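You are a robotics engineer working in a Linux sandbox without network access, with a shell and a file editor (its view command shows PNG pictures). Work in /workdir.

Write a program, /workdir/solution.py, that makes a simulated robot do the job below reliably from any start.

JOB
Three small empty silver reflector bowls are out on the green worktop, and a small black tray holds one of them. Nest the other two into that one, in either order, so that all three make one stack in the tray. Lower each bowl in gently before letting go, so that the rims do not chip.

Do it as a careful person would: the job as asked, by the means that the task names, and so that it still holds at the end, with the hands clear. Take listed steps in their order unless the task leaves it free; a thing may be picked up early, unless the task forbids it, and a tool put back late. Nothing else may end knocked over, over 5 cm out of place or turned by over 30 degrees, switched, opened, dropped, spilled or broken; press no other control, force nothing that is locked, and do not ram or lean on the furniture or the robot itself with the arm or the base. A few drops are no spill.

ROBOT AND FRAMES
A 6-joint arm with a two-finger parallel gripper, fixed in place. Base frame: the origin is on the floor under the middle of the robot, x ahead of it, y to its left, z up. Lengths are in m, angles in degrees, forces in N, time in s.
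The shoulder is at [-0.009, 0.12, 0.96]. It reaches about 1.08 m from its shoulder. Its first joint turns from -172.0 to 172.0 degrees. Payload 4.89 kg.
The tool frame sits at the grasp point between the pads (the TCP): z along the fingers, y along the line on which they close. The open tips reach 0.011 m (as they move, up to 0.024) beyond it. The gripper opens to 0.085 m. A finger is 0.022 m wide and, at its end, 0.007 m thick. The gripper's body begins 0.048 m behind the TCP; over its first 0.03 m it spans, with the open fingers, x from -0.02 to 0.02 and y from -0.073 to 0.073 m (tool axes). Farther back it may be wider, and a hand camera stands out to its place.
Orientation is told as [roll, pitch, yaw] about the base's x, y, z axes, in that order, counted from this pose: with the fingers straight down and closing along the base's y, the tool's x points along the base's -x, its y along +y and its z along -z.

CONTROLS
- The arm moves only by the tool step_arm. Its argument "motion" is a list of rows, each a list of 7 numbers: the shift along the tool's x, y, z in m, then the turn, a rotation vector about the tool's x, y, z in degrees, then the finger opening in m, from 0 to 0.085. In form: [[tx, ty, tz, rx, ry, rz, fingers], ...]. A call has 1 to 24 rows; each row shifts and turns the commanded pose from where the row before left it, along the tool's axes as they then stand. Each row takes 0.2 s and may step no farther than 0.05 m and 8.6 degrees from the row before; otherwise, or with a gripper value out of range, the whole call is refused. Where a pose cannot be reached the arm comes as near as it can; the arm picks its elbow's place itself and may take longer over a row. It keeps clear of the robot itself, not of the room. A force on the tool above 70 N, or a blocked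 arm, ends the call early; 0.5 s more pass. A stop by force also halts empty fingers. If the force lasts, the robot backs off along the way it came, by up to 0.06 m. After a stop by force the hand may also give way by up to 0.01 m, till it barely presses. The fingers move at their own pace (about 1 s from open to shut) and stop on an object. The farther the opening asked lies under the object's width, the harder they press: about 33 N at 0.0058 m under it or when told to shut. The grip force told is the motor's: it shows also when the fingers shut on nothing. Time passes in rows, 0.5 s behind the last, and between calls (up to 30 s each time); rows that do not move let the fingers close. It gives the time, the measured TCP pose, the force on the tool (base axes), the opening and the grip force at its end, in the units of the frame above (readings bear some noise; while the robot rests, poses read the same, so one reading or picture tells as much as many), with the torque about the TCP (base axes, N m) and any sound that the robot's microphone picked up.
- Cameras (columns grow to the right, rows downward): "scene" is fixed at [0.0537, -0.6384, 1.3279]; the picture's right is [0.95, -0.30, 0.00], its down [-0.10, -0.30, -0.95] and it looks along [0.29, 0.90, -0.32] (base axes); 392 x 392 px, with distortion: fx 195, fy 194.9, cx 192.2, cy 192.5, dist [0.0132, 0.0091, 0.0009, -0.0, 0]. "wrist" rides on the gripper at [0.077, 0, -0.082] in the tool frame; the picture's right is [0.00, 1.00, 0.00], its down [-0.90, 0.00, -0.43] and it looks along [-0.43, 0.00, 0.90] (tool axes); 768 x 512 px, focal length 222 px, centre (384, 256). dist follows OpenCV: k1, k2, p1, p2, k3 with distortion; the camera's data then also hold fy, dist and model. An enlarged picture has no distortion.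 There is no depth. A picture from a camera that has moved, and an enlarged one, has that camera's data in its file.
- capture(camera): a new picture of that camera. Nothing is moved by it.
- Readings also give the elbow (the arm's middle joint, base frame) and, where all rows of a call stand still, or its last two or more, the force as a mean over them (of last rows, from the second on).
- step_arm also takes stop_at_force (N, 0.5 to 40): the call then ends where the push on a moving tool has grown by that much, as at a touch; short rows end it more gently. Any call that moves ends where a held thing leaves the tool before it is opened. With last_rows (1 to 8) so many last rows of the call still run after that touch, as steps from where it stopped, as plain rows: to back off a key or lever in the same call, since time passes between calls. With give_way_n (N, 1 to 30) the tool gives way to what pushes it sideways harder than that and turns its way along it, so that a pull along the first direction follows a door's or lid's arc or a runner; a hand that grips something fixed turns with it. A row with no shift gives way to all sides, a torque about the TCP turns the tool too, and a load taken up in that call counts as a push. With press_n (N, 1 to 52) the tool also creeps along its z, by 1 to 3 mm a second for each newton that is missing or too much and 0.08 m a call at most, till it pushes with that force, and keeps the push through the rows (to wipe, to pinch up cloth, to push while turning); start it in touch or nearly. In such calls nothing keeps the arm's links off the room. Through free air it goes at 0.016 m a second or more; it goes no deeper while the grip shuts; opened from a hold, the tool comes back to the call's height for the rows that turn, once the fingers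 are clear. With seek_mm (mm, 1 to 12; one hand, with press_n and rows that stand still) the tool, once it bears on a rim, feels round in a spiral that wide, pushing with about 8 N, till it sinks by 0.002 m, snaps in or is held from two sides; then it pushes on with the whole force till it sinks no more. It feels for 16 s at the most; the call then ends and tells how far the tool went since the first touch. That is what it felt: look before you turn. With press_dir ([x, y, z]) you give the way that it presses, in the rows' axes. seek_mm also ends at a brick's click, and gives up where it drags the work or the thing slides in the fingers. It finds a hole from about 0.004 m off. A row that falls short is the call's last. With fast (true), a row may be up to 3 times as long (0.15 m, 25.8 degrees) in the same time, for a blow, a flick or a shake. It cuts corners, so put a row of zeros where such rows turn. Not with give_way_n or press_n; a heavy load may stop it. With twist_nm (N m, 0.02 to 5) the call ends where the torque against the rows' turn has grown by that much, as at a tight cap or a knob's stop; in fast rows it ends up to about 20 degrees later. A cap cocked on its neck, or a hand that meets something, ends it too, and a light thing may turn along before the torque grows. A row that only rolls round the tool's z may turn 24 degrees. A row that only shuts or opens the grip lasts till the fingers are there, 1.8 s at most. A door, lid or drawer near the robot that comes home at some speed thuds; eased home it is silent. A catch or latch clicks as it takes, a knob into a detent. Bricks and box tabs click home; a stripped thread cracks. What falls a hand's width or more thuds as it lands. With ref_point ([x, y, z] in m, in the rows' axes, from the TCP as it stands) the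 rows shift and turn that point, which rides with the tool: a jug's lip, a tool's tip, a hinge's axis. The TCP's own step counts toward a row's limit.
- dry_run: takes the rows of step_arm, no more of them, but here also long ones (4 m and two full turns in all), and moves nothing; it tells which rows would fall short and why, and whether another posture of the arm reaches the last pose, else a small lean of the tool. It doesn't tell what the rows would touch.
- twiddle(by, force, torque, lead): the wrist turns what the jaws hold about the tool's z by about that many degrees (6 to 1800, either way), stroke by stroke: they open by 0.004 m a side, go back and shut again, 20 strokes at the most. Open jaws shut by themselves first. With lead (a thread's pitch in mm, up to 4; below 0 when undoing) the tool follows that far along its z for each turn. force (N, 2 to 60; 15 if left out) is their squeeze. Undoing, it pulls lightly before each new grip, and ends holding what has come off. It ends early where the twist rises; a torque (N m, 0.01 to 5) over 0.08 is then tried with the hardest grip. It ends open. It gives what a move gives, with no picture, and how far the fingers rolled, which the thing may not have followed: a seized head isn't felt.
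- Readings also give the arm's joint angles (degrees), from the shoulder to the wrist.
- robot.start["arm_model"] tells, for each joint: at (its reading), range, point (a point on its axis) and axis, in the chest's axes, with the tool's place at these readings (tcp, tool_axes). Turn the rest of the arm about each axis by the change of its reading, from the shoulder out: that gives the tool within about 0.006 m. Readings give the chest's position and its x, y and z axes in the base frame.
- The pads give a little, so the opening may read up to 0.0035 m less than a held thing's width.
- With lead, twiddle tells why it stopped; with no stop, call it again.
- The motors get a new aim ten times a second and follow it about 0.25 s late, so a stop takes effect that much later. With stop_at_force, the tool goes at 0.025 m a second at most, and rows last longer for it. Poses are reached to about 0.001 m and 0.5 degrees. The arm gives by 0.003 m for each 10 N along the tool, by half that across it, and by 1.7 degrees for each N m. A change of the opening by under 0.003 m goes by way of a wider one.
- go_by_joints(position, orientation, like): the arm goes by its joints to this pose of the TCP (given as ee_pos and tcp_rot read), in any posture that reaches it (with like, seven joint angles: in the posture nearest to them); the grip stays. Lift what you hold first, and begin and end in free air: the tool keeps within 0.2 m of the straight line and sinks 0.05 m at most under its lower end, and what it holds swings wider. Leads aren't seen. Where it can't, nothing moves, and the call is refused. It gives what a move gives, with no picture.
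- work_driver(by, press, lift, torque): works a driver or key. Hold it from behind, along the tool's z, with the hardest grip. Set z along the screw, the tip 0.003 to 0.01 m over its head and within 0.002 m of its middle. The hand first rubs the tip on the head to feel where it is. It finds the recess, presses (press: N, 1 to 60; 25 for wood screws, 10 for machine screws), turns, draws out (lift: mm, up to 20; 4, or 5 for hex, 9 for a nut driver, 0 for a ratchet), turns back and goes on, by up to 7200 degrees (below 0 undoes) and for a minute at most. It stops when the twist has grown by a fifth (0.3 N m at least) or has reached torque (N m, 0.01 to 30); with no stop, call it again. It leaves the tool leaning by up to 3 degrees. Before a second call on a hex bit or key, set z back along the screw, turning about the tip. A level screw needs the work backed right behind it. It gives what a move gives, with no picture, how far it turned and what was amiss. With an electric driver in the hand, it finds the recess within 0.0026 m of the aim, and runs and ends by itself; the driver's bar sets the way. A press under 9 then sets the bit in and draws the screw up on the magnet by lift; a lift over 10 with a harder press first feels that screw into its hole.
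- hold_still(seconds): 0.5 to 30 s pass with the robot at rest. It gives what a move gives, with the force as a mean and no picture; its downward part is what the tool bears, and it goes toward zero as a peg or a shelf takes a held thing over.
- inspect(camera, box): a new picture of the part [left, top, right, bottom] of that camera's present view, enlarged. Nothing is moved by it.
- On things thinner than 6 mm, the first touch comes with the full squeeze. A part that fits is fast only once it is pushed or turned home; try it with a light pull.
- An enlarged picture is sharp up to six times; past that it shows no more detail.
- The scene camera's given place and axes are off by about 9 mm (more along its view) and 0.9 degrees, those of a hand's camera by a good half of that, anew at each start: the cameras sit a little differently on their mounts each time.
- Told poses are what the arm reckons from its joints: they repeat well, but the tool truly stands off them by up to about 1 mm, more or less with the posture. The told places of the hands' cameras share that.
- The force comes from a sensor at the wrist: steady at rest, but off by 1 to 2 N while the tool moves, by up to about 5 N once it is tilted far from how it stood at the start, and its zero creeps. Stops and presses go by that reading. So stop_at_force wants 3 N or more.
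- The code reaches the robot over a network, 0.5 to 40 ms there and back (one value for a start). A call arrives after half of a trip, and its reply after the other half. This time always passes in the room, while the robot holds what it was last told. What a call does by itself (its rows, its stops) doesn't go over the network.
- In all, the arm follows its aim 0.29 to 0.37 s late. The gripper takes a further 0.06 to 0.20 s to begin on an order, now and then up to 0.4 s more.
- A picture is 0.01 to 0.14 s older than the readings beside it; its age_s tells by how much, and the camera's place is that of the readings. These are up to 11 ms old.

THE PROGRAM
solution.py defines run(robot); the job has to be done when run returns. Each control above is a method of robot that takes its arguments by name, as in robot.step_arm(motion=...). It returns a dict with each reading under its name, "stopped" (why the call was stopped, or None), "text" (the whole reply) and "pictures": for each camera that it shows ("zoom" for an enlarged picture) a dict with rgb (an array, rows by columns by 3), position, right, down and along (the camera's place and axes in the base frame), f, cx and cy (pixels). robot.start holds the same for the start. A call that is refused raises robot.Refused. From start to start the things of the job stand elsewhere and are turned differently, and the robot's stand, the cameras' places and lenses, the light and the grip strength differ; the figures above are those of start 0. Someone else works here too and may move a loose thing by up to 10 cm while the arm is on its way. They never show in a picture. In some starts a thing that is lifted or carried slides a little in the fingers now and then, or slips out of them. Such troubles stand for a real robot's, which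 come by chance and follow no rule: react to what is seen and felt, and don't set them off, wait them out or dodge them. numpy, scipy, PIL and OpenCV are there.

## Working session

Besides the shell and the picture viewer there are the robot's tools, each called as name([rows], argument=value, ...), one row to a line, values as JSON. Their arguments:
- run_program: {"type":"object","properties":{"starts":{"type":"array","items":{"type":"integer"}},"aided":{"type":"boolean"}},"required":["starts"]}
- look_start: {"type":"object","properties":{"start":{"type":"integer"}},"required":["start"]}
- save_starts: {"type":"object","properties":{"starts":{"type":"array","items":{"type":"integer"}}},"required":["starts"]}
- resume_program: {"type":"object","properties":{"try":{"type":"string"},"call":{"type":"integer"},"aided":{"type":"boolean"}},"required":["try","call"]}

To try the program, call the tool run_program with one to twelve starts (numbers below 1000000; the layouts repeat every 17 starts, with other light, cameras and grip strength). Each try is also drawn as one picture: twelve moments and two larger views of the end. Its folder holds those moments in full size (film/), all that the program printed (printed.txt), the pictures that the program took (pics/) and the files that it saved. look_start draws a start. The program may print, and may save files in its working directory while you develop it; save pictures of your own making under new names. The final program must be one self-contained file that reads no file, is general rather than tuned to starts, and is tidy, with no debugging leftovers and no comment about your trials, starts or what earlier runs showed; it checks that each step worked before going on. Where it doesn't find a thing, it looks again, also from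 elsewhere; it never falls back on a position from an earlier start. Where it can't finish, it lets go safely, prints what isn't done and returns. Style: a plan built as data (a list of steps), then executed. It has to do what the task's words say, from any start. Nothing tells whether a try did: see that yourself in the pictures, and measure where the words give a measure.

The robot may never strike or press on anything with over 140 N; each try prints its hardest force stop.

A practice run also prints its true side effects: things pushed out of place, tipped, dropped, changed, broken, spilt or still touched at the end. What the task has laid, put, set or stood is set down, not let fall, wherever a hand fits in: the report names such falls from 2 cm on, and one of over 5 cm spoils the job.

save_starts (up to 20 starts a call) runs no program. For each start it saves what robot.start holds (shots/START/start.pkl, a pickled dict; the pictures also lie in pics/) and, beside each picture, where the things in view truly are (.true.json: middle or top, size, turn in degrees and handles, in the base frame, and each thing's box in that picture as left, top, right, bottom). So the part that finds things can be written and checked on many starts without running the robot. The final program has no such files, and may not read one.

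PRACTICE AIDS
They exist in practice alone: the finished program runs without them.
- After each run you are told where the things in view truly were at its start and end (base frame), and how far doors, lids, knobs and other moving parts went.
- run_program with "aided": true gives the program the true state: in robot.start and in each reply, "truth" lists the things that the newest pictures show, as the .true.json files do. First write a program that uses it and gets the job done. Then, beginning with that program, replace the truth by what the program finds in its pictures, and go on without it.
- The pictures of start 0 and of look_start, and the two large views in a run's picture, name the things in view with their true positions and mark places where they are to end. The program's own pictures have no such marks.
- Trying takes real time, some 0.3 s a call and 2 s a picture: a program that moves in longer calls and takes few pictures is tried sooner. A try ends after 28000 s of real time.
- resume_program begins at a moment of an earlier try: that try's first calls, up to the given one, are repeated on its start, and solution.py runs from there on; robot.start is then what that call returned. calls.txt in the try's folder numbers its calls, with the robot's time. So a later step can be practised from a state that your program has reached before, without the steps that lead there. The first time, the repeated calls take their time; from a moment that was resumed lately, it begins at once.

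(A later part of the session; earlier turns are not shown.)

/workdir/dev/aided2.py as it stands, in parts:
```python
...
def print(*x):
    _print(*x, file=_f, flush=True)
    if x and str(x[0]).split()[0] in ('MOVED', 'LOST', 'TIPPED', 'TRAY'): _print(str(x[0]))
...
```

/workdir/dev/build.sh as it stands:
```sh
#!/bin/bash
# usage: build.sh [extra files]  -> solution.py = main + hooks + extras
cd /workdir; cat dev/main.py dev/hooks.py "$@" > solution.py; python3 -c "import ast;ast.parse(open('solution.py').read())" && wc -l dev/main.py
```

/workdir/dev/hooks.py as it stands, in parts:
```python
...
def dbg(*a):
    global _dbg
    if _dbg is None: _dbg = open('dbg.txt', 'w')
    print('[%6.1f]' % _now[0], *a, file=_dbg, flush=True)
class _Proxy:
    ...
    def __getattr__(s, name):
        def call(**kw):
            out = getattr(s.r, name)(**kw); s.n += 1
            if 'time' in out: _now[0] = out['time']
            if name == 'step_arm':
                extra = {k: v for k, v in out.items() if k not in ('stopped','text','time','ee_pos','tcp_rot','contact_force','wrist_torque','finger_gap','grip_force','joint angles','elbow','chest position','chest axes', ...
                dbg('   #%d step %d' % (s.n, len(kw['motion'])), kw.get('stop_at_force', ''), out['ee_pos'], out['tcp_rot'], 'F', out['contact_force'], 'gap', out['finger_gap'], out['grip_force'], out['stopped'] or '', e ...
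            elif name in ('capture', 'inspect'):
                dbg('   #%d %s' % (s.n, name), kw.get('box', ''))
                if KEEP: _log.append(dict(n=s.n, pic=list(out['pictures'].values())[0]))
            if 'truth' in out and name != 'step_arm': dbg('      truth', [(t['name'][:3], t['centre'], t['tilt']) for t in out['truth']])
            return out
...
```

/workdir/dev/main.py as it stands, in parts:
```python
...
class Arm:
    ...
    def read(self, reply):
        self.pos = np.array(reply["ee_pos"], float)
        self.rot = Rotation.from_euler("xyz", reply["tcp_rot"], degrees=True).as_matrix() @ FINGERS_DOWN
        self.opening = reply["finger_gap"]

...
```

```bash
cd /workdir && cut -c1-190 runs/007_start102/dbg.txt
```

```text
[   0.0] STEP find the bowl in the tray
[   4.2]    #1 step 13  [0.685, 0.3952, 1.0191] [0.1, -10.2, 32.1] F [0.2, 0.0, 0.0] gap 0.0625 0.1  {"joints allow a turn about the tool's z of": [180.0, -160.0]}
[   4.2]    #2 capture 
[   4.2]    #3 inspect [300, 165, 369, 231]
[   4.2]       match n=1 slack 0.018 0.77
[   4.2]       fit 0.80
[   4.2]       match n=1 slack 0.001 0.78
[   4.2]   sight [0.751  0.3532 0.776 ] -> (array([0.7409, 0.3545, 0.7902]), 'tilt 0.2', False) cpu 0.2
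[   4.2]    #4 inspect [437, 202, 500, 257]
[   4.2]       match n=1 slack 0.018 0.89
[   4.2]       fit 0.95
[   4.2]       match n=1 slack 0.001 0.90
[   4.2]   sight [0.685  0.5542 0.776 ] -> (array([0.6786, 0.5417, 0.7944]), 'tilt 0.2', True) cpu 0.2
[   4.2]    #5 inspect [392, 295, 439, 327]
[   4.2]       match n=1 slack 0.018 0.40
[   4.2]       fit 0.25
[   4.2]       match n=1 slack 0.001 0.39
[   4.2]   sight [0.883  0.5992 0.776 ] -> None cpu 0.1
[   7.4]    #6 step 5  [0.6783, 0.5416, 0.9007] [-0.1, 0.0, 41.2] F [-0.3, -0.3, -0.5] gap 0.0625 0.1  {"joints allow a turn about the tool's z of": [180.0, -160.0]}
[   7.4]    #7 capture 
[   7.4]    #8 inspect [334, 203, 430, 291]
[   7.4]       match n=1 slack 0.018 0.88
[   7.4]       fit 0.91
[   7.4]       match n=1 slack 0.001 0.88
[   7.4]   sight [0.6906 0.5507 0.776 ] -> (array([0.6797, 0.5415, 0.7951]), 'tilt 0.3', True) cpu 0.2
[   7.4] STEP calibrate the hand camera on it
[   8.8]    #9 step 2  [0.6588, 0.5228, 0.9526] [0.0, -10.0, 41.2] F [-0.3, 0.4, -0.3] gap 0.0625 0.0  {"joints allow a turn about the tool's z of": [180.0, -160.0]}
[   8.8]    #10 inspect [334, 177, 432, 264]
[   8.8]       match n=1 slack 0.030 0.86
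[   8.8]       fit 0.89
[   8.8]       match n=1 slack 0.001 0.86
[  11.4]    #11 step 9  [0.6596, 0.548, 0.8722] [0.1, -15.0, -18.9] F [-0.5, -0.1, -0.4] gap 0.0625 0.1  {"joints allow a turn about the tool's z of": [120.0, -230.0]}
[  11.4]    #12 inspect [314, 193, 453, 300]
[  11.4]       match n=1 slack 0.030 0.90
[  11.4]       fit 0.94
[  11.4]       match n=1 slack 0.001 0.91
[  14.5]    #13 step 11  [0.6479, 0.5587, 0.8663] [-24.9, -10.0, 41.1] F [0.7, -0.2, 0.5] gap 0.0625 0.1  {"joints allow a turn about the tool's z of": [170.0, -170.0]}
[  14.5]    #14 inspect [326, 191, 452, 307]
[  14.5]       match n=1 slack 0.030 0.87
[  14.5]       fit 0.89
[  14.5]       match n=1 slack 0.001 0.88
[  17.8]    #15 step 8  [0.6918, 0.5083, 0.8654] [25.1, -10.1, 41.2] F [0.0, 0.5, -0.9] gap 0.0625 0.1  {"joints allow a turn about the tool's z of": [190.0, -150.0]}
[  17.8]    #16 inspect [312, 189, 441, 308]
[  17.8]       match n=1 slack 0.030 0.86
[  17.8]       fit 0.91
[  17.8]       match n=1 slack 0.001 0.87
[  20.9]    #17 step 11  [0.6833, 0.5211, 0.8716] [0.2, -14.9, 101.1] F [0.2, -0.1, -0.5] gap 0.0625 0.0  {"joints allow a turn about the tool's z of": [250.0, -100.0]}
[  20.9]    #18 inspect [312, 193, 452, 300]
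[  20.9]       match n=1 slack 0.030 0.91
[  20.9]       fit 0.96
[  20.9]       match n=1 slack 0.001 0.92
[  20.9]   mount [  1.0545   4.0187   6.3334   4.62   -12.7494  24.8124] [0.6846 0.5441 0.7907] err 0.101
[  20.9] STEP count the bowls in the tray
[  23.9]    #19 step 10  [0.684, 0.5437, 0.9104] [-0.1, -0.2, 40.8] F [-0.4, -0.3, -0.4] gap 0.0625 0.1  {"joints allow a turn about the tool's z of": [180.0, -160.0]}
[  23.9]    #20 capture 
[  23.9]    #21 inspect [332, 188, 433, 283]
[  23.9]       match n=1 slack 0.018 0.86
[  23.9]       fit 0.87
[  23.9]       match n=1 slack 0.001 0.86
[  23.9]   sight [0.6906 0.5471 0.7867] -> (array([0.6845, 0.5443, 0.7906]), 'tilt 0.2', True) cpu 0.2
[  23.9]   LEVEL 1 rise -0.1 tilt 0.2
[  23.9] STEP find bowl 2
[  25.8]    #22 step 5  [0.7407, 0.3545, 0.9106] [0.3, -0.2, 27.5] F [-1.0, -0.1, -0.3] gap 0.0625 0.0  {"joints allow a turn about the tool's z of": [180.0, -160.0]}
[  25.8]    #23 capture 
[  25.8]    #24 inspect [332, 190, 433, 285]
[  25.8]       match n=1 slack 0.018 0.84
[  25.8]       fit 0.87
[  25.8]       match n=1 slack 0.001 0.85
[  25.8]   sight [0.7499 0.3575 0.7867] -> (array([0.7467, 0.3563, 0.7867]), 'tilt 0.2', False) cpu 0.2
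[  25.8] STEP set the fingers round bowl 2
[  25.8]   GRASP swivel 0 lean 0 cpu 0.0
[  27.3]    #25 step 3  [0.7462, 0.356, 0.8379] [0.1, -0.1, 27.5] F [-1.0, -0.3, 0.1] gap 0.0625 0.1  {"joints allow a turn about the tool's z of": [180.0, -160.0]}
[  27.3]    #26 inspect [324, 209, 448, 319]
[  27.3]       match n=1 slack 0.010 0.90
[  27.3]       fit 0.93
[  27.3]       match n=1 slack 0.001 0.90
[  27.3]   sight [0.7467 0.3563 0.7867] -> (array([0.747 , 0.3564, 0.7862]), 'tilt 0.1', False) cpu 0.2
[  29.6]    #27 step 7 4.0 [0.7465, 0.3564, 0.8027] [0.1, -0.1, 27.5] F [-0.6, 0.2, -0.8] gap 0.0625 0.1  {"joints allow a turn about the tool's z of": [180.0, -160.0]}
[  29.6]    #28 inspect [317, 238, 455, 353]
[  29.6]       match n=1 slack 0.005 0.86
[  29.6]       fit 0.90
[  29.6]       match n=1 slack 0.001 0.86
[  29.6]   sight [0.747  0.3564 0.7862] -> (array([0.747 , 0.3564, 0.7863]), 'tilt 0.1', False) cpu 0.1
[  29.6] STEP grip bowl 2
[  31.6]    #29 step 1  [0.7465, 0.3564, 0.8027] [0.1, -0.1, 27.5] F [-0.5, 0.0, -0.5] gap 0.0461 19.9  {'mean force': [-0.54, 0.17, -0.6], "joints allow a turn about the tool's z of": [180.
[  31.6]    #30 inspect [304, 222, 469, 360]
[  31.6]       match n=1 slack 0.012 0.76
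[  31.6]       fit 0.80
[  31.6]       match n=1 slack 0.001 0.78
[  31.6]   sight [0.7465 0.3564 0.7857] -> (array([0.747 , 0.3566, 0.7862]), 'tilt 0.1', False) cpu 0.2
[  31.6]   HELD [-0.5 -0.1 -0.5] tilt 0.1 inhand 0.1
[  31.6] STEP lift bowl 2
[  33.2]    #31 step 4  [0.7467, 0.3566, 0.841] [0.1, -0.1, 27.5] F [-0.4, 0.6, -0.9] gap 0.0461 19.7  {"joints allow a turn about the tool's z of": [180.0, -160.0]}
[  33.2]    #32 inspect [304, 223, 470, 361]
[  33.2]       match n=1 slack 0.012 0.77
[  33.2]       fit 0.81
[  33.2]       match n=1 slack 0.001 0.77
[  33.2]   sight [0.7472 0.3568 0.8245] -> (array([0.7473, 0.357 , 0.8245]), 'tilt 0.1', False) cpu 0.2
[  33.2]   HELD [-0.7  0.  -0.5] tilt 0.1 inhand 0.1
[  33.2] STEP carry bowl 2 to the tray
[  36.3]    #33 step 10  [0.6845, 0.5436, 0.8414] [0.2, -0.3, 41.0] F [-0.3, -0.6, -0.2] gap 0.0461 19.4  {"joints allow a turn about the tool's z of": [180.0, -160.0]}
[  37.3]    #34 step 2  [0.7048, 0.5622, 0.8412] [0.2, -0.3, 41.0] F [-0.7, -0.6, -0.2] gap 0.0461 19.6  {"joints allow a turn about the tool's z of": [180.0, -160.0]}
[  37.3]    #35 inspect [302, 225, 468, 361]
[  37.3]       match n=1 slack 0.012 0.81
[  37.3]       fit 0.88
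[  37.3]       match n=1 slack 0.001 0.82
[  37.3]   sight [0.7053 0.5628 0.8247] -> (array([0.7053, 0.563 , 0.8245]), 'tilt 0.3', False) cpu 0.2
[  37.3]   HELD [-0.8  0.2 -0.3] tilt 0.3 inhand 0.1
[  37.3]    #36 inspect [312, 154, 454, 290]
[  37.3]       match n=1 slack 0.012 0.83
[  37.3]       fit 0.93
[  37.3]       match n=1 slack 0.001 0.84
[  37.3]   sight [0.6845 0.5443 0.7906] -> (array([0.6844, 0.5449, 0.7906]), 'tilt 0.4', True) cpu 0.1
[  37.3] STEP lower bowl 2 into the stack
[  38.7]    #37 step 2  [0.6837, 0.5444, 0.8413] [-0.1, -0.1, 41.0] F [-0.4, 0.0, -0.9] gap 0.0461 20.0  {"joints allow a turn about the tool's z of": [180.0, -160.0]}
[  38.7]    #38 inspect [303, 225, 469, 361]
[  38.7]       match n=1 slack 0.012 0.76
[  38.7]       fit 0.82
[  38.7]       match n=1 slack 0.001 0.78
[  38.7]   sight [0.6842 0.5451 0.8246] -> (array([0.6842, 0.5448, 0.8244]), 'tilt 0.3', True) cpu 0.2
[  38.7]   HELD [-0.6  0.1 -0.1] tilt 0.3 inhand 0.1
[  40.6]    #39 step 5 3.0 [0.6834, 0.5441, 0.8215] [-0.1, 0.0, 41.0] F [-0.1, 0.2, 0.0] gap 0.0461 20.2  {"joints allow a turn about the tool's z of": [180.0, -160.0]}
[  40.6]    #40 inspect [303, 224, 468, 360]
[  40.6]       match n=1 slack 0.012 0.81
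[  40.6]       fit 0.85
[  40.6]       match n=1 slack 0.001 0.80
[  40.6]   sight [0.6838 0.5445 0.8046] -> (array([0.6841, 0.5446, 0.8049]), 'tilt 0.2', True) cpu 0.2
[  40.6]   HELD [-0.9 -0.  -0.4] tilt 0.2 inhand 0.1
[  45.4]    #41 step 24 3.0 [0.6837, 0.5447, 0.8137] [-0.1, 0.0, 41.0] F [0.0, 0.1, 0.6] gap 0.0461 19.4 stopped in row 20: the force on the tool changed by as much as was asked; the command
[  45.4]    #42 inspect [302, 225, 468, 361]
[  45.4]       match n=1 slack 0.012 0.80
[  45.4]       fit 0.87
[  45.4]       match n=1 slack 0.001 0.81
[  45.4]   sight [0.6844 0.5452 0.7971] -> (array([0.684 , 0.5453, 0.7971]), 'tilt 0.2', True) cpu 0.1
[  45.4]   HELD [-0.6  0.3 -0.4] tilt 0.2 inhand 0.1
[  45.4] STEP let go of bowl 2
[  46.8]    #43 step 1  [0.6837, 0.5447, 0.8137] [-0.1, 0.0, 41.0] F [-0.1, -0.1, 0.1] gap 0.056 0.0  {'mean force': [0.0, 0.01, 0.37], "joints allow a turn about the tool's z of": [180.0, -
[  48.0]    #44 step 3  [0.6837, 0.5446, 0.8638] [-0.1, -0.1, 41.0] F [0.0, 0.3, -0.6] gap 0.056 0.0  {"joints allow a turn about the tool's z of": [180.0, -160.0]}
[  48.0] STEP check that bowl 2 is nested
[  49.1]    #45 step 2  [0.6853, 0.5444, 0.9122] [0.2, 0.0, 41.0] F [-0.8, 0.1, -1.4] gap 0.0619 0.0  {"joints allow a turn about the tool's z of": [180.0, -160.0]}
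[  49.1]    #46 capture 
[  49.1]    #47 inspect [336, 189, 435, 283]
[  49.1]       match n=1 slack 0.018 0.82
[  49.1]       fit 0.85
[  49.1]       match n=1 slack 0.001 0.83
[  49.1]   sight [0.6904 0.5509 0.7867] -> (array([0.6841, 0.5451, 0.7978]), 'tilt 0.3', True) cpu 0.2
[  49.1]   LEVEL 2 rise 7.1 tilt 0.3
[  49.1] STEP find bowl 3
[  51.1]    #48 step 5  [0.6907, 0.3871, 1.0301] [0.3, -10.0, 31.7] F [0.0, 0.6, 0.3] gap 0.0619 0.2  {"joints allow a turn about the tool's z of": [180.0, -160.0]}
[  51.1]    #49 capture 
[  51.1]    #50 inspect [442, 198, 506, 255]
[  51.1]       match n=1 slack 0.018 0.85
[  51.1]       fit 0.92
[  51.1]       match n=1 slack 0.001 0.85
[  51.1]   sight [0.6907 0.5521 0.7867] -> (array([0.687 , 0.546 , 0.7984]), 'tilt 0.4', True) cpu 0.1
[  51.1]    #51 inspect [396, 289, 445, 323]
[  51.1]       match n=1 slack 0.018 0.36
[  51.1]       fit 0.19
[  51.1]       match n=1 slack 0.001 0.39
[  51.1]   sight [0.8797 0.5851 0.7867] -> None cpu 0.2
[  55.1]    #52 step 10  [0.4119, 0.6496, 1.0317] [0.2, -10.1, 61.6] F [-0.2, -0.1, -0.1] gap 0.0619 0.0  {"joints allow a turn about the tool's z of": [180.0, -160.0]}
[  55.1]    #53 capture 
[  55.1]    #54 inspect [367, 242, 423, 287]
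[  55.1]       match n=1 slack 0.018 0.84
[  55.1]       fit 0.86
[  55.1]       match n=1 slack 0.001 0.84
[  55.1]   sight [0.4719 0.7966 0.7867] -> (array([0.4731, 0.7973, 0.7865]), 'tilt 0.4', False) cpu 0.2
[  55.1]    #55 inspect [139, 168, 217, 234]
[  55.1]       match n=1 slack 0.018 0.87
[  55.1]       fit 0.89
[  55.1]       match n=1 slack 0.001 0.86
[  55.1]   sight [0.6879 0.5386 0.7867] -> (array([0.6792, 0.5381, 0.7964]), 'tilt 0.2', True) cpu 0.1
[  58.0]    #56 step 5  [0.466, 0.7804, 0.9119] [0.2, -8.1, 62.6] F [-0.6, -0.6, -0.8] gap 0.0619 0.0  {"joints allow a turn about the tool's z of": [180.0, -160.0]}
[  58.0]    #57 capture 
[  58.0]    #58 inspect [336, 184, 438, 275]
[  58.0]       match n=1 slack 0.018 0.88
[  58.0]       fit 0.93
[  58.0]       match n=1 slack 0.001 0.89
[  58.0]   sight [0.4731 0.8003 0.7867] -> (array([0.4705, 0.7995, 0.7866]), 'tilt 0.3', False) cpu 0.2
[  58.0] STEP set the fingers round bowl 3
[  58.0]   GRASP swivel 0 lean 0 cpu 0.0
[  59.7]    #59 step 3  [0.4707, 0.7989, 0.841] [0.0, -0.2, 62.7] F [-0.2, -0.1, -0.2] gap 0.0619 0.0  {"joints allow a turn about the tool's z of": [180.0, -160.0]}
[  59.7]    #60 inspect [325, 207, 447, 316]
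[  59.7]       match n=1 slack 0.010 0.85
[  59.7]       fit 0.96
[  59.7]       match n=1 slack 0.001 0.86
[  59.7]   sight [0.4705 0.7995 0.7866] -> (array([0.4707, 0.7993, 0.7866]), 'tilt 0.1', False) cpu 0.1
[  62.1]    #61 step 8 4.0 [0.4705, 0.7987, 0.8027] [0.0, -0.2, 62.7] F [-0.3, 0.0, -0.7] gap 0.0619 0.1  {"joints allow a turn about the tool's z of": [180.0, -160.0]}
[  62.1]    #62 inspect [316, 238, 456, 354]
[  62.1]       match n=1 slack 0.005 0.86
[  62.1]       fit 0.94
[  62.1]       match n=1 slack 0.001 0.87
[  62.1]   sight [0.4707 0.7993 0.7866] -> (array([0.4705, 0.7993, 0.7862]), 'tilt 0.1', False) cpu 0.1
[  62.1] STEP grip bowl 3
[  64.1]    #63 step 1  [0.4705, 0.7987, 0.8029] [0.0, -0.2, 62.7] F [-0.6, 0.1, -0.5] gap 0.0432 12.7  {'mean force': [-0.48, -0.03, -0.35], "joints allow a turn about the tool's z of": [18
[  64.1]    #64 inspect [303, 222, 468, 360]
[  64.1]       match n=1 slack 0.012 0.65
[  64.1]       fit 0.74
[  64.1]       match n=1 slack 0.001 0.66
[  64.1]   sight [0.4705 0.7988 0.7859] -> (array([0.4703, 0.7994, 0.7863]), 'tilt 0.1', False) cpu 0.2
[  64.1]   HELD [-0.5  0.5 -0.4] tilt 0.1 inhand 0.2
[  64.1] STEP lift bowl 3
[  65.8]    #65 step 4  [0.4703, 0.7987, 0.8482] [0.0, -0.2, 62.7] F [-0.6, -0.3, 0.3] gap 0.0432 12.7  {"joints allow a turn about the tool's z of": [180.0, -160.0]}
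[  65.8]    #66 inspect [304, 223, 470, 361]
[  65.8]       match n=1 slack 0.012 0.64
[  65.8]       fit 0.71
[  65.8]       match n=1 slack 0.001 0.64
[  65.8]   sight [0.4701 0.7994 0.8316] -> (array([0.4703, 0.7993, 0.8315]), 'tilt 0.1', False) cpu 0.1
[  65.8]   HELD [-0.4  0.3 -0.3] tilt 0.1 inhand 0.2
[  65.8] STEP carry bowl 3 to the tray
[  70.0]    #67 step 17  [0.6849, 0.5437, 0.8476] [0.1, 0.0, 41.3] F [-1.5, 0.5, 0.5] gap 0.0432 13.2  {"joints allow a turn about the tool's z of": [180.0, -160.0]}
[  71.0]    #68 step 2  [0.7042, 0.5644, 0.8478] [0.1, 0.1, 41.3] F [-0.8, -0.5, -0.7] gap 0.0432 12.7  {"joints allow a turn about the tool's z of": [180.0, -160.0]}
[  71.0]    #69 inspect [303, 224, 469, 361]
[  71.0]       match n=1 slack 0.012 0.72
[  71.0]       fit 0.79
[  71.0]       match n=1 slack 0.001 0.72
[  71.0]   sight [0.7043 0.5649 0.8311] -> (array([0.7045, 0.5648, 0.8312]), 'tilt 0.3', False) cpu 0.2
[  71.0]   HELD [-0.6  0.1 -0.4] tilt 0.3 inhand 0.2
[  71.0]    #70 inspect [310, 153, 452, 290]
[  71.0]       match n=1 slack 0.012 0.79
[  71.0]       fit 0.90
[  71.0]       match n=1 slack 0.001 0.79
[  71.0]   sight [0.6841 0.5451 0.7978] -> (array([0.6835, 0.5456, 0.7978]), 'tilt 0.2', True) cpu 0.1
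[  71.0] STEP lower bowl 3 into the stack
[  72.5]    #71 step 2  [0.6834, 0.5445, 0.8486] [0.1, 0.0, 41.3] F [-0.6, -0.3, -0.1] gap 0.0432 13.1  {"joints allow a turn about the tool's z of": [180.0, -160.0]}
[  72.5]    #72 inspect [302, 224, 468, 361]
[  72.5]       match n=1 slack 0.012 0.69
[  72.5]       fit 0.74
[  72.5]       match n=1 slack 0.001 0.69
[  72.5]   sight [0.6838 0.545  0.832 ] -> (array([0.6836, 0.5451, 0.8318]), 'tilt 0.1', True) cpu 0.1
[  72.5]   HELD [-0.6  0.3 -0.2] tilt 0.1 inhand 0.1
[  74.5]    #73 step 6 3.0 [0.6829, 0.5449, 0.8285] [0.1, 0.0, 41.3] F [-0.6, 0.5, -0.1] gap 0.0432 12.7  {"joints allow a turn about the tool's z of": [180.0, -160.0]}
[  74.5]    #74 inspect [303, 224, 469, 360]
[  74.5]       match n=1 slack 0.012 0.71
[  74.5]       fit 0.79
[  74.5]       match n=1 slack 0.001 0.71
[  74.5]   sight [0.6831 0.5455 0.8117] -> (array([0.6832, 0.5457, 0.8115]), 'tilt 0.3', True) cpu 0.2
[  74.5]   HELD [-0.7  0.4 -0. ] tilt 0.3 inhand 0.2
[  79.4]    #75 step 24 3.0 [0.6832, 0.5448, 0.8206] [0.1, 0.0, 41.3] F [-0.7, 0.4, 0.1] gap 0.0432 12.1 stopped in row 21: the force on the tool changed by as much as was asked; the command
[  79.4]    #76 inspect [303, 224, 469, 360]
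[  79.4]       match n=1 slack 0.012 0.70
[  79.4]       fit 0.78
[  79.4]       match n=1 slack 0.001 0.70
[  79.4]   sight [0.6835 0.5456 0.8036] -> (array([0.6835, 0.5454, 0.8039]), 'tilt 0.3', True) cpu 0.1
[  79.4]   HELD [-0.6  0.2 -0.3] tilt 0.3 inhand 0.2
[  79.4] STEP let go of bowl 3
[  80.6]    #77 step 1  [0.6832, 0.5447, 0.8207] [0.4, -0.4, 41.3] F [0.0, 0.5, 0.4] gap 0.0563 0.0  {'mean force': [-0.1, 0.37, 0.03], "joints allow a turn about the tool's z of": [180.0, -
[  81.9]    #78 step 3  [0.683, 0.5448, 0.8713] [0.4, -0.4, 41.3] F [-0.6, 0.1, -0.9] gap 0.0563 0.0  {"joints allow a turn about the tool's z of": [180.0, -160.0]}
[  81.9] STEP check that bowl 3 is nested
[  83.1]    #79 step 2  [0.6833, 0.5458, 0.9122] [0.1, -0.1, 40.8] F [-0.7, 0.0, -1.3] gap 0.0625 0.0  {"joints allow a turn about the tool's z of": [180.0, -160.0]}
[  83.1]    #80 capture 
[  83.1]    #81 inspect [333, 192, 432, 285]
[  83.1]       match n=1 slack 0.018 0.81
[  83.1]       fit 0.85
[  83.1]       match n=1 slack 0.001 0.82
[  83.1]   sight [0.6925 0.5516 0.7867] -> (array([0.683 , 0.5451, 0.805 ]), 'tilt 0.3', True) cpu 0.2
[  83.1]   LEVEL 3 rise 14.3 tilt 0.3
[  83.1] STEP take the hand away
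[  84.8]    #82 step 4  [0.6075, 0.4802, 0.9804] [0.1, -0.2, 40.8] F [0.7, 0.5, -0.6] gap 0.0625 0.0  {"joints allow a turn about the tool's z of": [180.0, -160.0]}
```

View /workdir/runs/007_start102/film.png

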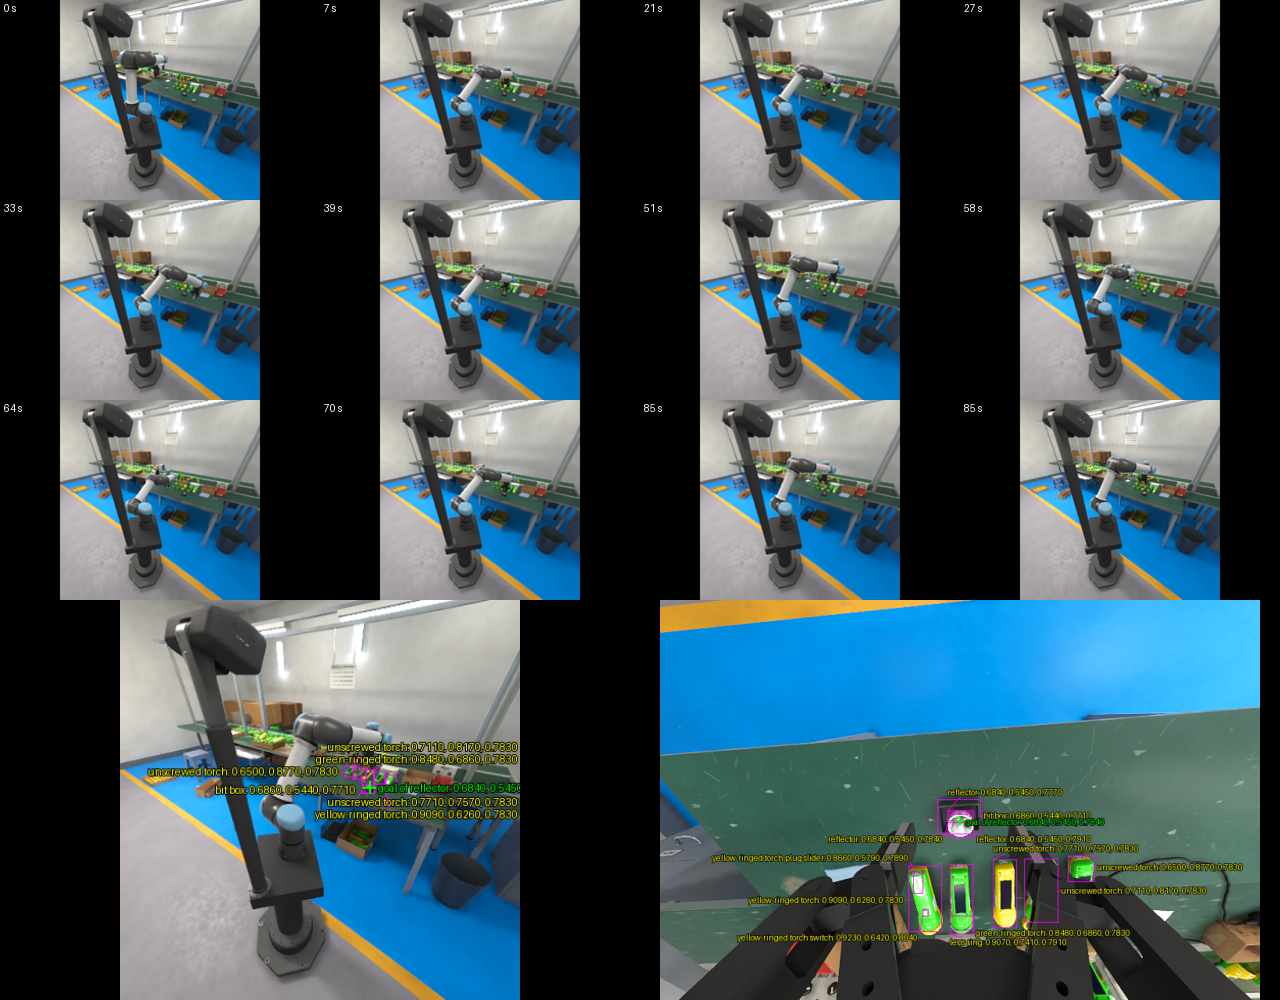

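```bash
cd /workdir && sed -i "s/'chest axes','pictures','truth')/'chest axes','pictures','truth','mean force') and 'joints allow' not in k/" dev/hooks.py && sed -i "s/out\['stopped'\] or ''/(out['stopped'] or '')[:70]/" dev/hooks.py && dev/build.sh && cat > dev/sumr.py <<'EOF'
import sys, glob, re, numpy as np
for f in sorted(glob.glob(sys.argv[1]+'/dbg.txt')):
    t=open(f).read()
    ok=[float(x) for x in re.findall(r'slack 0.001 (\S+)\n.*-> \(array',t)]
    no=[float(x) for x in re.findall(r'slack 0.001 (\S+)\n.*-> None',t)]
    held=[]
    for part in t.split('STEP grip')[1:]:
        H=[[float(v) for v in m[0].split()]+[float(m[1])] for m in re.findall(r'HELD \[(.*?)\] tilt \S+ inhand (\S+)',part)]
        if H: H=np.array(H); d=H-H[0]; held.append('%.1f/%.0f'%(np.linalg.norm(d[:,:3],axis=1).max(),np.abs(d[:,3]).max()))
    print(f.split('/')[1][4:], 'ok>=%.2f no<=%.2f'%(min(ok+[1]),max(no+[0])), 'cal',re.findall(r'err (\S+)',t), 'G',[a+'/'+b for a,b in re.findall(r'GRASP swivel (\S+) lean (\S+)',t)], 'slide',held, 'L',[' '.join(m) for m in re.findall(r'LEVEL (\d) rise (\S+) tilt (\S+)',t)][1:], re.findall(r'SETBACK (.*)',t) or '', re.findall(r"\{.*\}",t) or '')
EOF
python3 dev/sumr.py 'runs/007*'
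```

```text
782 dev/main.py
start100 ok>=0.66 no<=0.27 cal ['0.076'] G ['0/0', '0/0'] slide ['0.3/0', '0.5/0'] L ['2 7.6 0.1', '3 15.0 0.3']  ['{"joints allow a turn about the tool\'s z of": [180.0, -160.0]}', '{"joints allow a turn about the tool\'s z of": [180.0, -160.0]}', '{"joints allow a turn about the tool\'s z of": [180.0, -160.0]}', '{"joints allow a turn about the tool\'s z of": [120.0, -230.0]}', '{"joints allow a turn about the tool\'s z of": [170.0, -170.0]}', '{"joints allow a turn about the tool\'s z of": [190.0, -150.0]}', '{"joints allow a turn about the tool\'s z of": [250.0, -100.0]}', '{"joints allow a turn about the tool\'s z of": [180.0, -160.0]}', '{"joints allow a turn about the tool\'s z of": [180.0, -160.0]}', '{"joints allow a turn about the tool\'s z of": [180.0, -160.0]}', '{"joints allow a turn about the tool\'s z of": [180.0, -160.0]}', '{"joints allow a turn about the tool\'s z of": [180.0, -160.0]}', '{\'mean force\': [-0.46, -0.39, 0.12], "joints allow a turn about the tool\'s z of": [180.0, -160.0]}', '{"joints allow a turn about the tool\'s z of": [180.0, -160.0]}', '{"joints allow a turn about the tool\'s z of": [180.0, -160.0]}', '{"joints allow a turn about the tool\'s z of": [180.0, -160.0]}', '{"joints allow a turn about the tool\'s z of": [180.0, -160.0]}', '{"joints allow a turn about the tool\'s z of": [180.0, -160.0]}', '{"joints allow a turn about the tool\'s z of": [180.0, -160.0], \'stopped in row 19\': "the force on the tool changed by as much as was asked; the commanded pose now lies on the row\'s line, as far along as the tool got"}', '{\'mean force\': [-0.23, -0.19, 0.27], "joints allow a turn about the tool\'s z of": [180.0, -160.0]}', '{"joints allow a turn about the tool\'s z of": [180.0, -160.0]}', '{"joints allow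 a turn about the tool\'s z of": [180.0, -160.0]}', '{"joints allow a turn about the tool\'s z of": [180.0, -160.0]}', '{"joints allow a turn about the tool\'s z of": [180.0, -160.0]}', '{"joints allow a turn about the tool\'s z of": [180.0, -160.0]}', '{"joints allow a turn about the tool\'s z of": [180.0, -160.0]}', '{"joints allow a turn about the tool\'s z of": [180.0, -160.0]}', '{\'mean force\': [-0.33, -0.1, 0.54], "joints allow a turn about the tool\'s z of": [180.0, -160.0]}', '{"joints allow a turn about the tool\'s z of": [180.0, -160.0]}', '{"joints allow a turn about the tool\'s z of": [180.0, -160.0]}', '{"joints allow a turn about the tool\'s z of": [180.0, -160.0]}', '{"joints allow a turn about the tool\'s z of": [180.0, -160.0]}', '{"joints allow a turn about the tool\'s z of": [180.0, -160.0]}', '{"joints allow a turn about the tool\'s z of": [180.0, -160.0], \'stopped in row 19\': "the force on the tool changed by as much as was asked; the commanded pose now lies on the row\'s line, as far along as the tool got"}', '{\'mean force\': [0.08, -0.41, 0.55], "joints allow a turn about the tool\'s z of": [180.0, -160.0]}', '{"joints allow a turn about the tool\'s z of": [180.0, -160.0]}', '{"joints allow a turn about the tool\'s z of": [180.0, -160.0]}', '{"joints allow a turn about the tool\'s z of": [180.0, -160.0]}']
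start101 ok>=0.73 no<=0.42 cal ['0.082'] G ['0/0', '-15/0'] slide ['0.5/0', '0.4/0'] L ['2 7.3 0.2', '3 14.6 0.2']  ['{"joints allow a turn about the tool\'s z of": [180.0, -160.0]}', '{"joints allow a turn about the tool\'s z of": [180.0, -160.0]}', '{"joints allow a turn about the tool\'s z of": [180.0, -160.0]}', '{"joints allow a turn about the tool\'s z of": [120.0, -230.0]}', '{"joints allow a turn about the tool\'s z of": [170.0, -170.0]}', '{"joints allow a turn about the tool\'s z of": [190.0, -150.0]}', '{"joints allow a turn about the tool\'s z of": [250.0, -100.0]}', '{"joints allow a turn about the tool\'s z of": [180.0, -160.0]}', '{"joints allow a turn about the tool\'s z of": [180.0, -160.0]}', '{"joints allow a turn about the tool\'s z of": [180.0, -160.0]}', '{"joints allow a turn about the tool\'s z of": [180.0, -160.0]}', '{\'mean force\': [0.84, 0.02, 1.24], "joints allow a turn about the tool\'s z of": [180.0, -160.0]}', '{"joints allow a turn about the tool\'s z of": [180.0, -160.0]}', '{"joints allow a turn about the tool\'s z of": [180.0, -160.0]}', '{"joints allow a turn about the tool\'s z of": [180.0, -160.0]}', '{"joints allow a turn about the tool\'s z of": [180.0, -160.0]}', '{"joints allow a turn about the tool\'s z of": [180.0, -160.0]}', '{"joints allow a turn about the tool\'s z of": [180.0, -160.0], \'stopped in row 19\': "the force on the tool changed by as much as was asked; the commanded pose now lies on the row\'s line, as far along as the tool got"}', '{\'mean force\': [0.4, 0.97, 0.88], "joints allow a turn about the tool\'s z of": [180.0, -160.0]}', '{"joints allow a turn about the tool\'s z of": [180.0, -160.0]}', '{"joints allow a turn about the tool\'s z of": [180.0, -160.0]}', '{"joints allow a turn about the tool\'s z of":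 [180.0, -160.0]}', '{"joints allow a turn about the tool\'s z of": [170.0, -180.0]}', '{"joints allow a turn about the tool\'s z of": [170.0, -180.0]}', '{\'mean force\': [0.4, 0.57, 0.99], "joints allow a turn about the tool\'s z of": [170.0, -180.0]}', '{"joints allow a turn about the tool\'s z of": [170.0, -180.0]}', '{"joints allow a turn about the tool\'s z of": [180.0, -160.0]}', '{"joints allow a turn about the tool\'s z of": [180.0, -160.0]}', '{"joints allow a turn about the tool\'s z of": [180.0, -160.0]}', '{"joints allow a turn about the tool\'s z of": [180.0, -160.0]}', '{"joints allow a turn about the tool\'s z of": [180.0, -160.0], \'stopped in row 20\': "the force on the tool changed by as much as was asked; the commanded pose now lies on the row\'s line, as far along as the tool got"}', '{\'mean force\': [0.71, 0.48, 0.67], "joints allow a turn about the tool\'s z of": [180.0, -160.0]}', '{"joints allow a turn about the tool\'s z of": [180.0, -160.0]}', '{"joints allow a turn about the tool\'s z of": [180.0, -160.0]}', '{"joints allow a turn about the tool\'s z of": [180.0, -160.0]}']
start102 ok>=0.64 no<=0.39 cal ['0.101'] G ['0/0', '0/0'] slide ['0.5/0', '0.5/0'] L ['2 7.1 0.3', '3 14.3 0.3']  ['{"joints allow a turn about the tool\'s z of": [180.0, -160.0]}', '{"joints allow a turn about the tool\'s z of": [180.0, -160.0]}', '{"joints allow a turn about the tool\'s z of": [180.0, -160.0]}', '{"joints allow a turn about the tool\'s z of": [120.0, -230.0]}', '{"joints allow a turn about the tool\'s z of": [170.0, -170.0]}', '{"joints allow a turn about the tool\'s z of": [190.0, -150.0]}', '{"joints allow a turn about the tool\'s z of": [250.0, -100.0]}', '{"joints allow a turn about the tool\'s z of": [180.0, -160.0]}', '{"joints allow a turn about the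 tool\'s z of": [180.0, -160.0]}', '{"joints allow a turn about the tool\'s z of": [180.0, -160.0]}', '{"joints allow a turn about the tool\'s z of": [180.0, -160.0]}', '{\'mean force\': [-0.54, 0.17, -0.6], "joints allow a turn about the tool\'s z of": [180.0, -160.0]}', '{"joints allow a turn about the tool\'s z of": [180.0, -160.0]}', '{"joints allow a turn about the tool\'s z of": [180.0, -160.0]}', '{"joints allow a turn about the tool\'s z of": [180.0, -160.0]}', '{"joints allow a turn about the tool\'s z of": [180.0, -160.0]}', '{"joints allow a turn about the tool\'s z of": [180.0, -160.0]}', '{"joints allow a turn about the tool\'s z of": [180.0, -160.0], \'stopped in row 20\': "the force on the tool changed by as much as was asked; the commanded pose now lies on the row\'s line, as far along as the tool got"}', '{\'mean force\': [0.0, 0.01, 0.37], "joints allow a turn about the tool\'s z of": [180.0, -160.0]}', '{"joints allow a turn about the tool\'s z of": [180.0, -160.0]}', '{"joints allow a turn about the tool\'s z of": [180.0, -160.0]}', '{"joints allow a turn about the tool\'s z of": [180.0, -160.0]}', '{"joints allow a turn about the tool\'s z of": [180.0, -160.0]}', '{"joints allow a turn about the tool\'s z of": [180.0, -160.0]}', '{"joints allow a turn about the tool\'s z of": [180.0, -160.0]}', '{"joints allow a turn about the tool\'s z of": [180.0, -160.0]}', '{\'mean force\': [-0.48, -0.03, -0.35], "joints allow a turn about the tool\'s z of": [180.0, -160.0]}', '{"joints allow a turn about the tool\'s z of": [180.0, -160.0]}', '{"joints allow a turn about the tool\'s z of": [180.0, -160.0]}', '{"joints allow a turn about the tool\'s z of": [180.0, -160.0]}', '{"joints allow a turn about the tool\'s z of": [180.0, -160.0]}', '{"joints allow a turn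 about the tool\'s z of": [180.0, -160.0]}', '{"joints allow a turn about the tool\'s z of": [180.0, -160.0], \'stopped in row 21\': "the force on the tool changed by as much as was asked; the commanded pose now lies on the row\'s line, as far along as the tool got"}', '{\'mean force\': [-0.1, 0.37, 0.03], "joints allow a turn about the tool\'s z of": [180.0, -160.0]}', '{"joints allow a turn about the tool\'s z of": [180.0, -160.0]}', '{"joints allow a turn about the tool\'s z of": [180.0, -160.0]}', '{"joints allow a turn about the tool\'s z of": [180.0, -160.0]}']
start103 ok>=0.76 no<=0.41 cal ['0.053'] G ['0/0', '0/0'] slide ['0.8/0', '0.5/0'] L ['2 7.0 0.1', '3 14.1 0.3']  ['{"joints allow a turn about the tool\'s z of": [180.0, -160.0]}', '{"joints allow a turn about the tool\'s z of": [180.0, -160.0]}', '{"joints allow a turn about the tool\'s z of": [180.0, -160.0]}', '{"joints allow a turn about the tool\'s z of": [120.0, -230.0]}', '{"joints allow a turn about the tool\'s z of": [170.0, -170.0]}', '{"joints allow a turn about the tool\'s z of": [190.0, -150.0]}', '{"joints allow a turn about the tool\'s z of": [250.0, -100.0]}', '{"joints allow a turn about the tool\'s z of": [180.0, -160.0]}', '{"joints allow a turn about the tool\'s z of": [180.0, -160.0]}', '{"joints allow a turn about the tool\'s z of": [180.0, -160.0]}', '{"joints allow a turn about the tool\'s z of": [180.0, -160.0]}', '{\'mean force\': [-0.09, 0.01, 0.64], "joints allow a turn about the tool\'s z of": [180.0, -160.0]}', '{"joints allow a turn about the tool\'s z of": [180.0, -160.0]}', '{"joints allow a turn about the tool\'s z of": [180.0, -160.0]}', '{"joints allow a turn about the tool\'s z of": [180.0, -160.0]}', '{"joints allow a turn about the tool\'s z of": [180.0, -160.0]}', '{"joints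 allow a turn about the tool\'s z of": [180.0, -160.0]}', '{"joints allow a turn about the tool\'s z of": [180.0, -160.0], \'stopped in row 18\': "the force on the tool changed by as much as was asked; the commanded pose now lies on the row\'s line, as far along as the tool got"}', '{\'mean force\': [0.11, -0.04, 0.62], "joints allow a turn about the tool\'s z of": [180.0, -160.0]}', '{"joints allow a turn about the tool\'s z of": [180.0, -160.0]}', '{"joints allow a turn about the tool\'s z of": [180.0, -160.0]}', '{"joints allow a turn about the tool\'s z of": [180.0, -160.0]}', '{"joints allow a turn about the tool\'s z of": [180.0, -160.0]}', '{"joints allow a turn about the tool\'s z of": [180.0, -160.0]}', '{"joints allow a turn about the tool\'s z of": [180.0, -160.0]}', '{\'mean force\': [0.15, -0.28, 0.45], "joints allow a turn about the tool\'s z of": [180.0, -160.0]}', '{"joints allow a turn about the tool\'s z of": [180.0, -160.0]}', '{"joints allow a turn about the tool\'s z of": [180.0, -160.0]}', '{"joints allow a turn about the tool\'s z of": [180.0, -160.0]}', '{"joints allow a turn about the tool\'s z of": [180.0, -160.0]}', '{"joints allow a turn about the tool\'s z of": [180.0, -160.0]}', '{"joints allow a turn about the tool\'s z of": [180.0, -160.0], \'stopped in row 20\': "the force on the tool changed by as much as was asked; the commanded pose now lies on the row\'s line, as far along as the tool got"}', '{\'mean force\': [0.03, -0.18, 0.65], "joints allow a turn about the tool\'s z of": [180.0, -160.0]}', '{"joints allow a turn about the tool\'s z of": [180.0, -160.0]}', '{"joints allow a turn about the tool\'s z of": [180.0, -160.0]}', '{"joints allow a turn about the tool\'s z of": [180.0, -160.0]}']
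```

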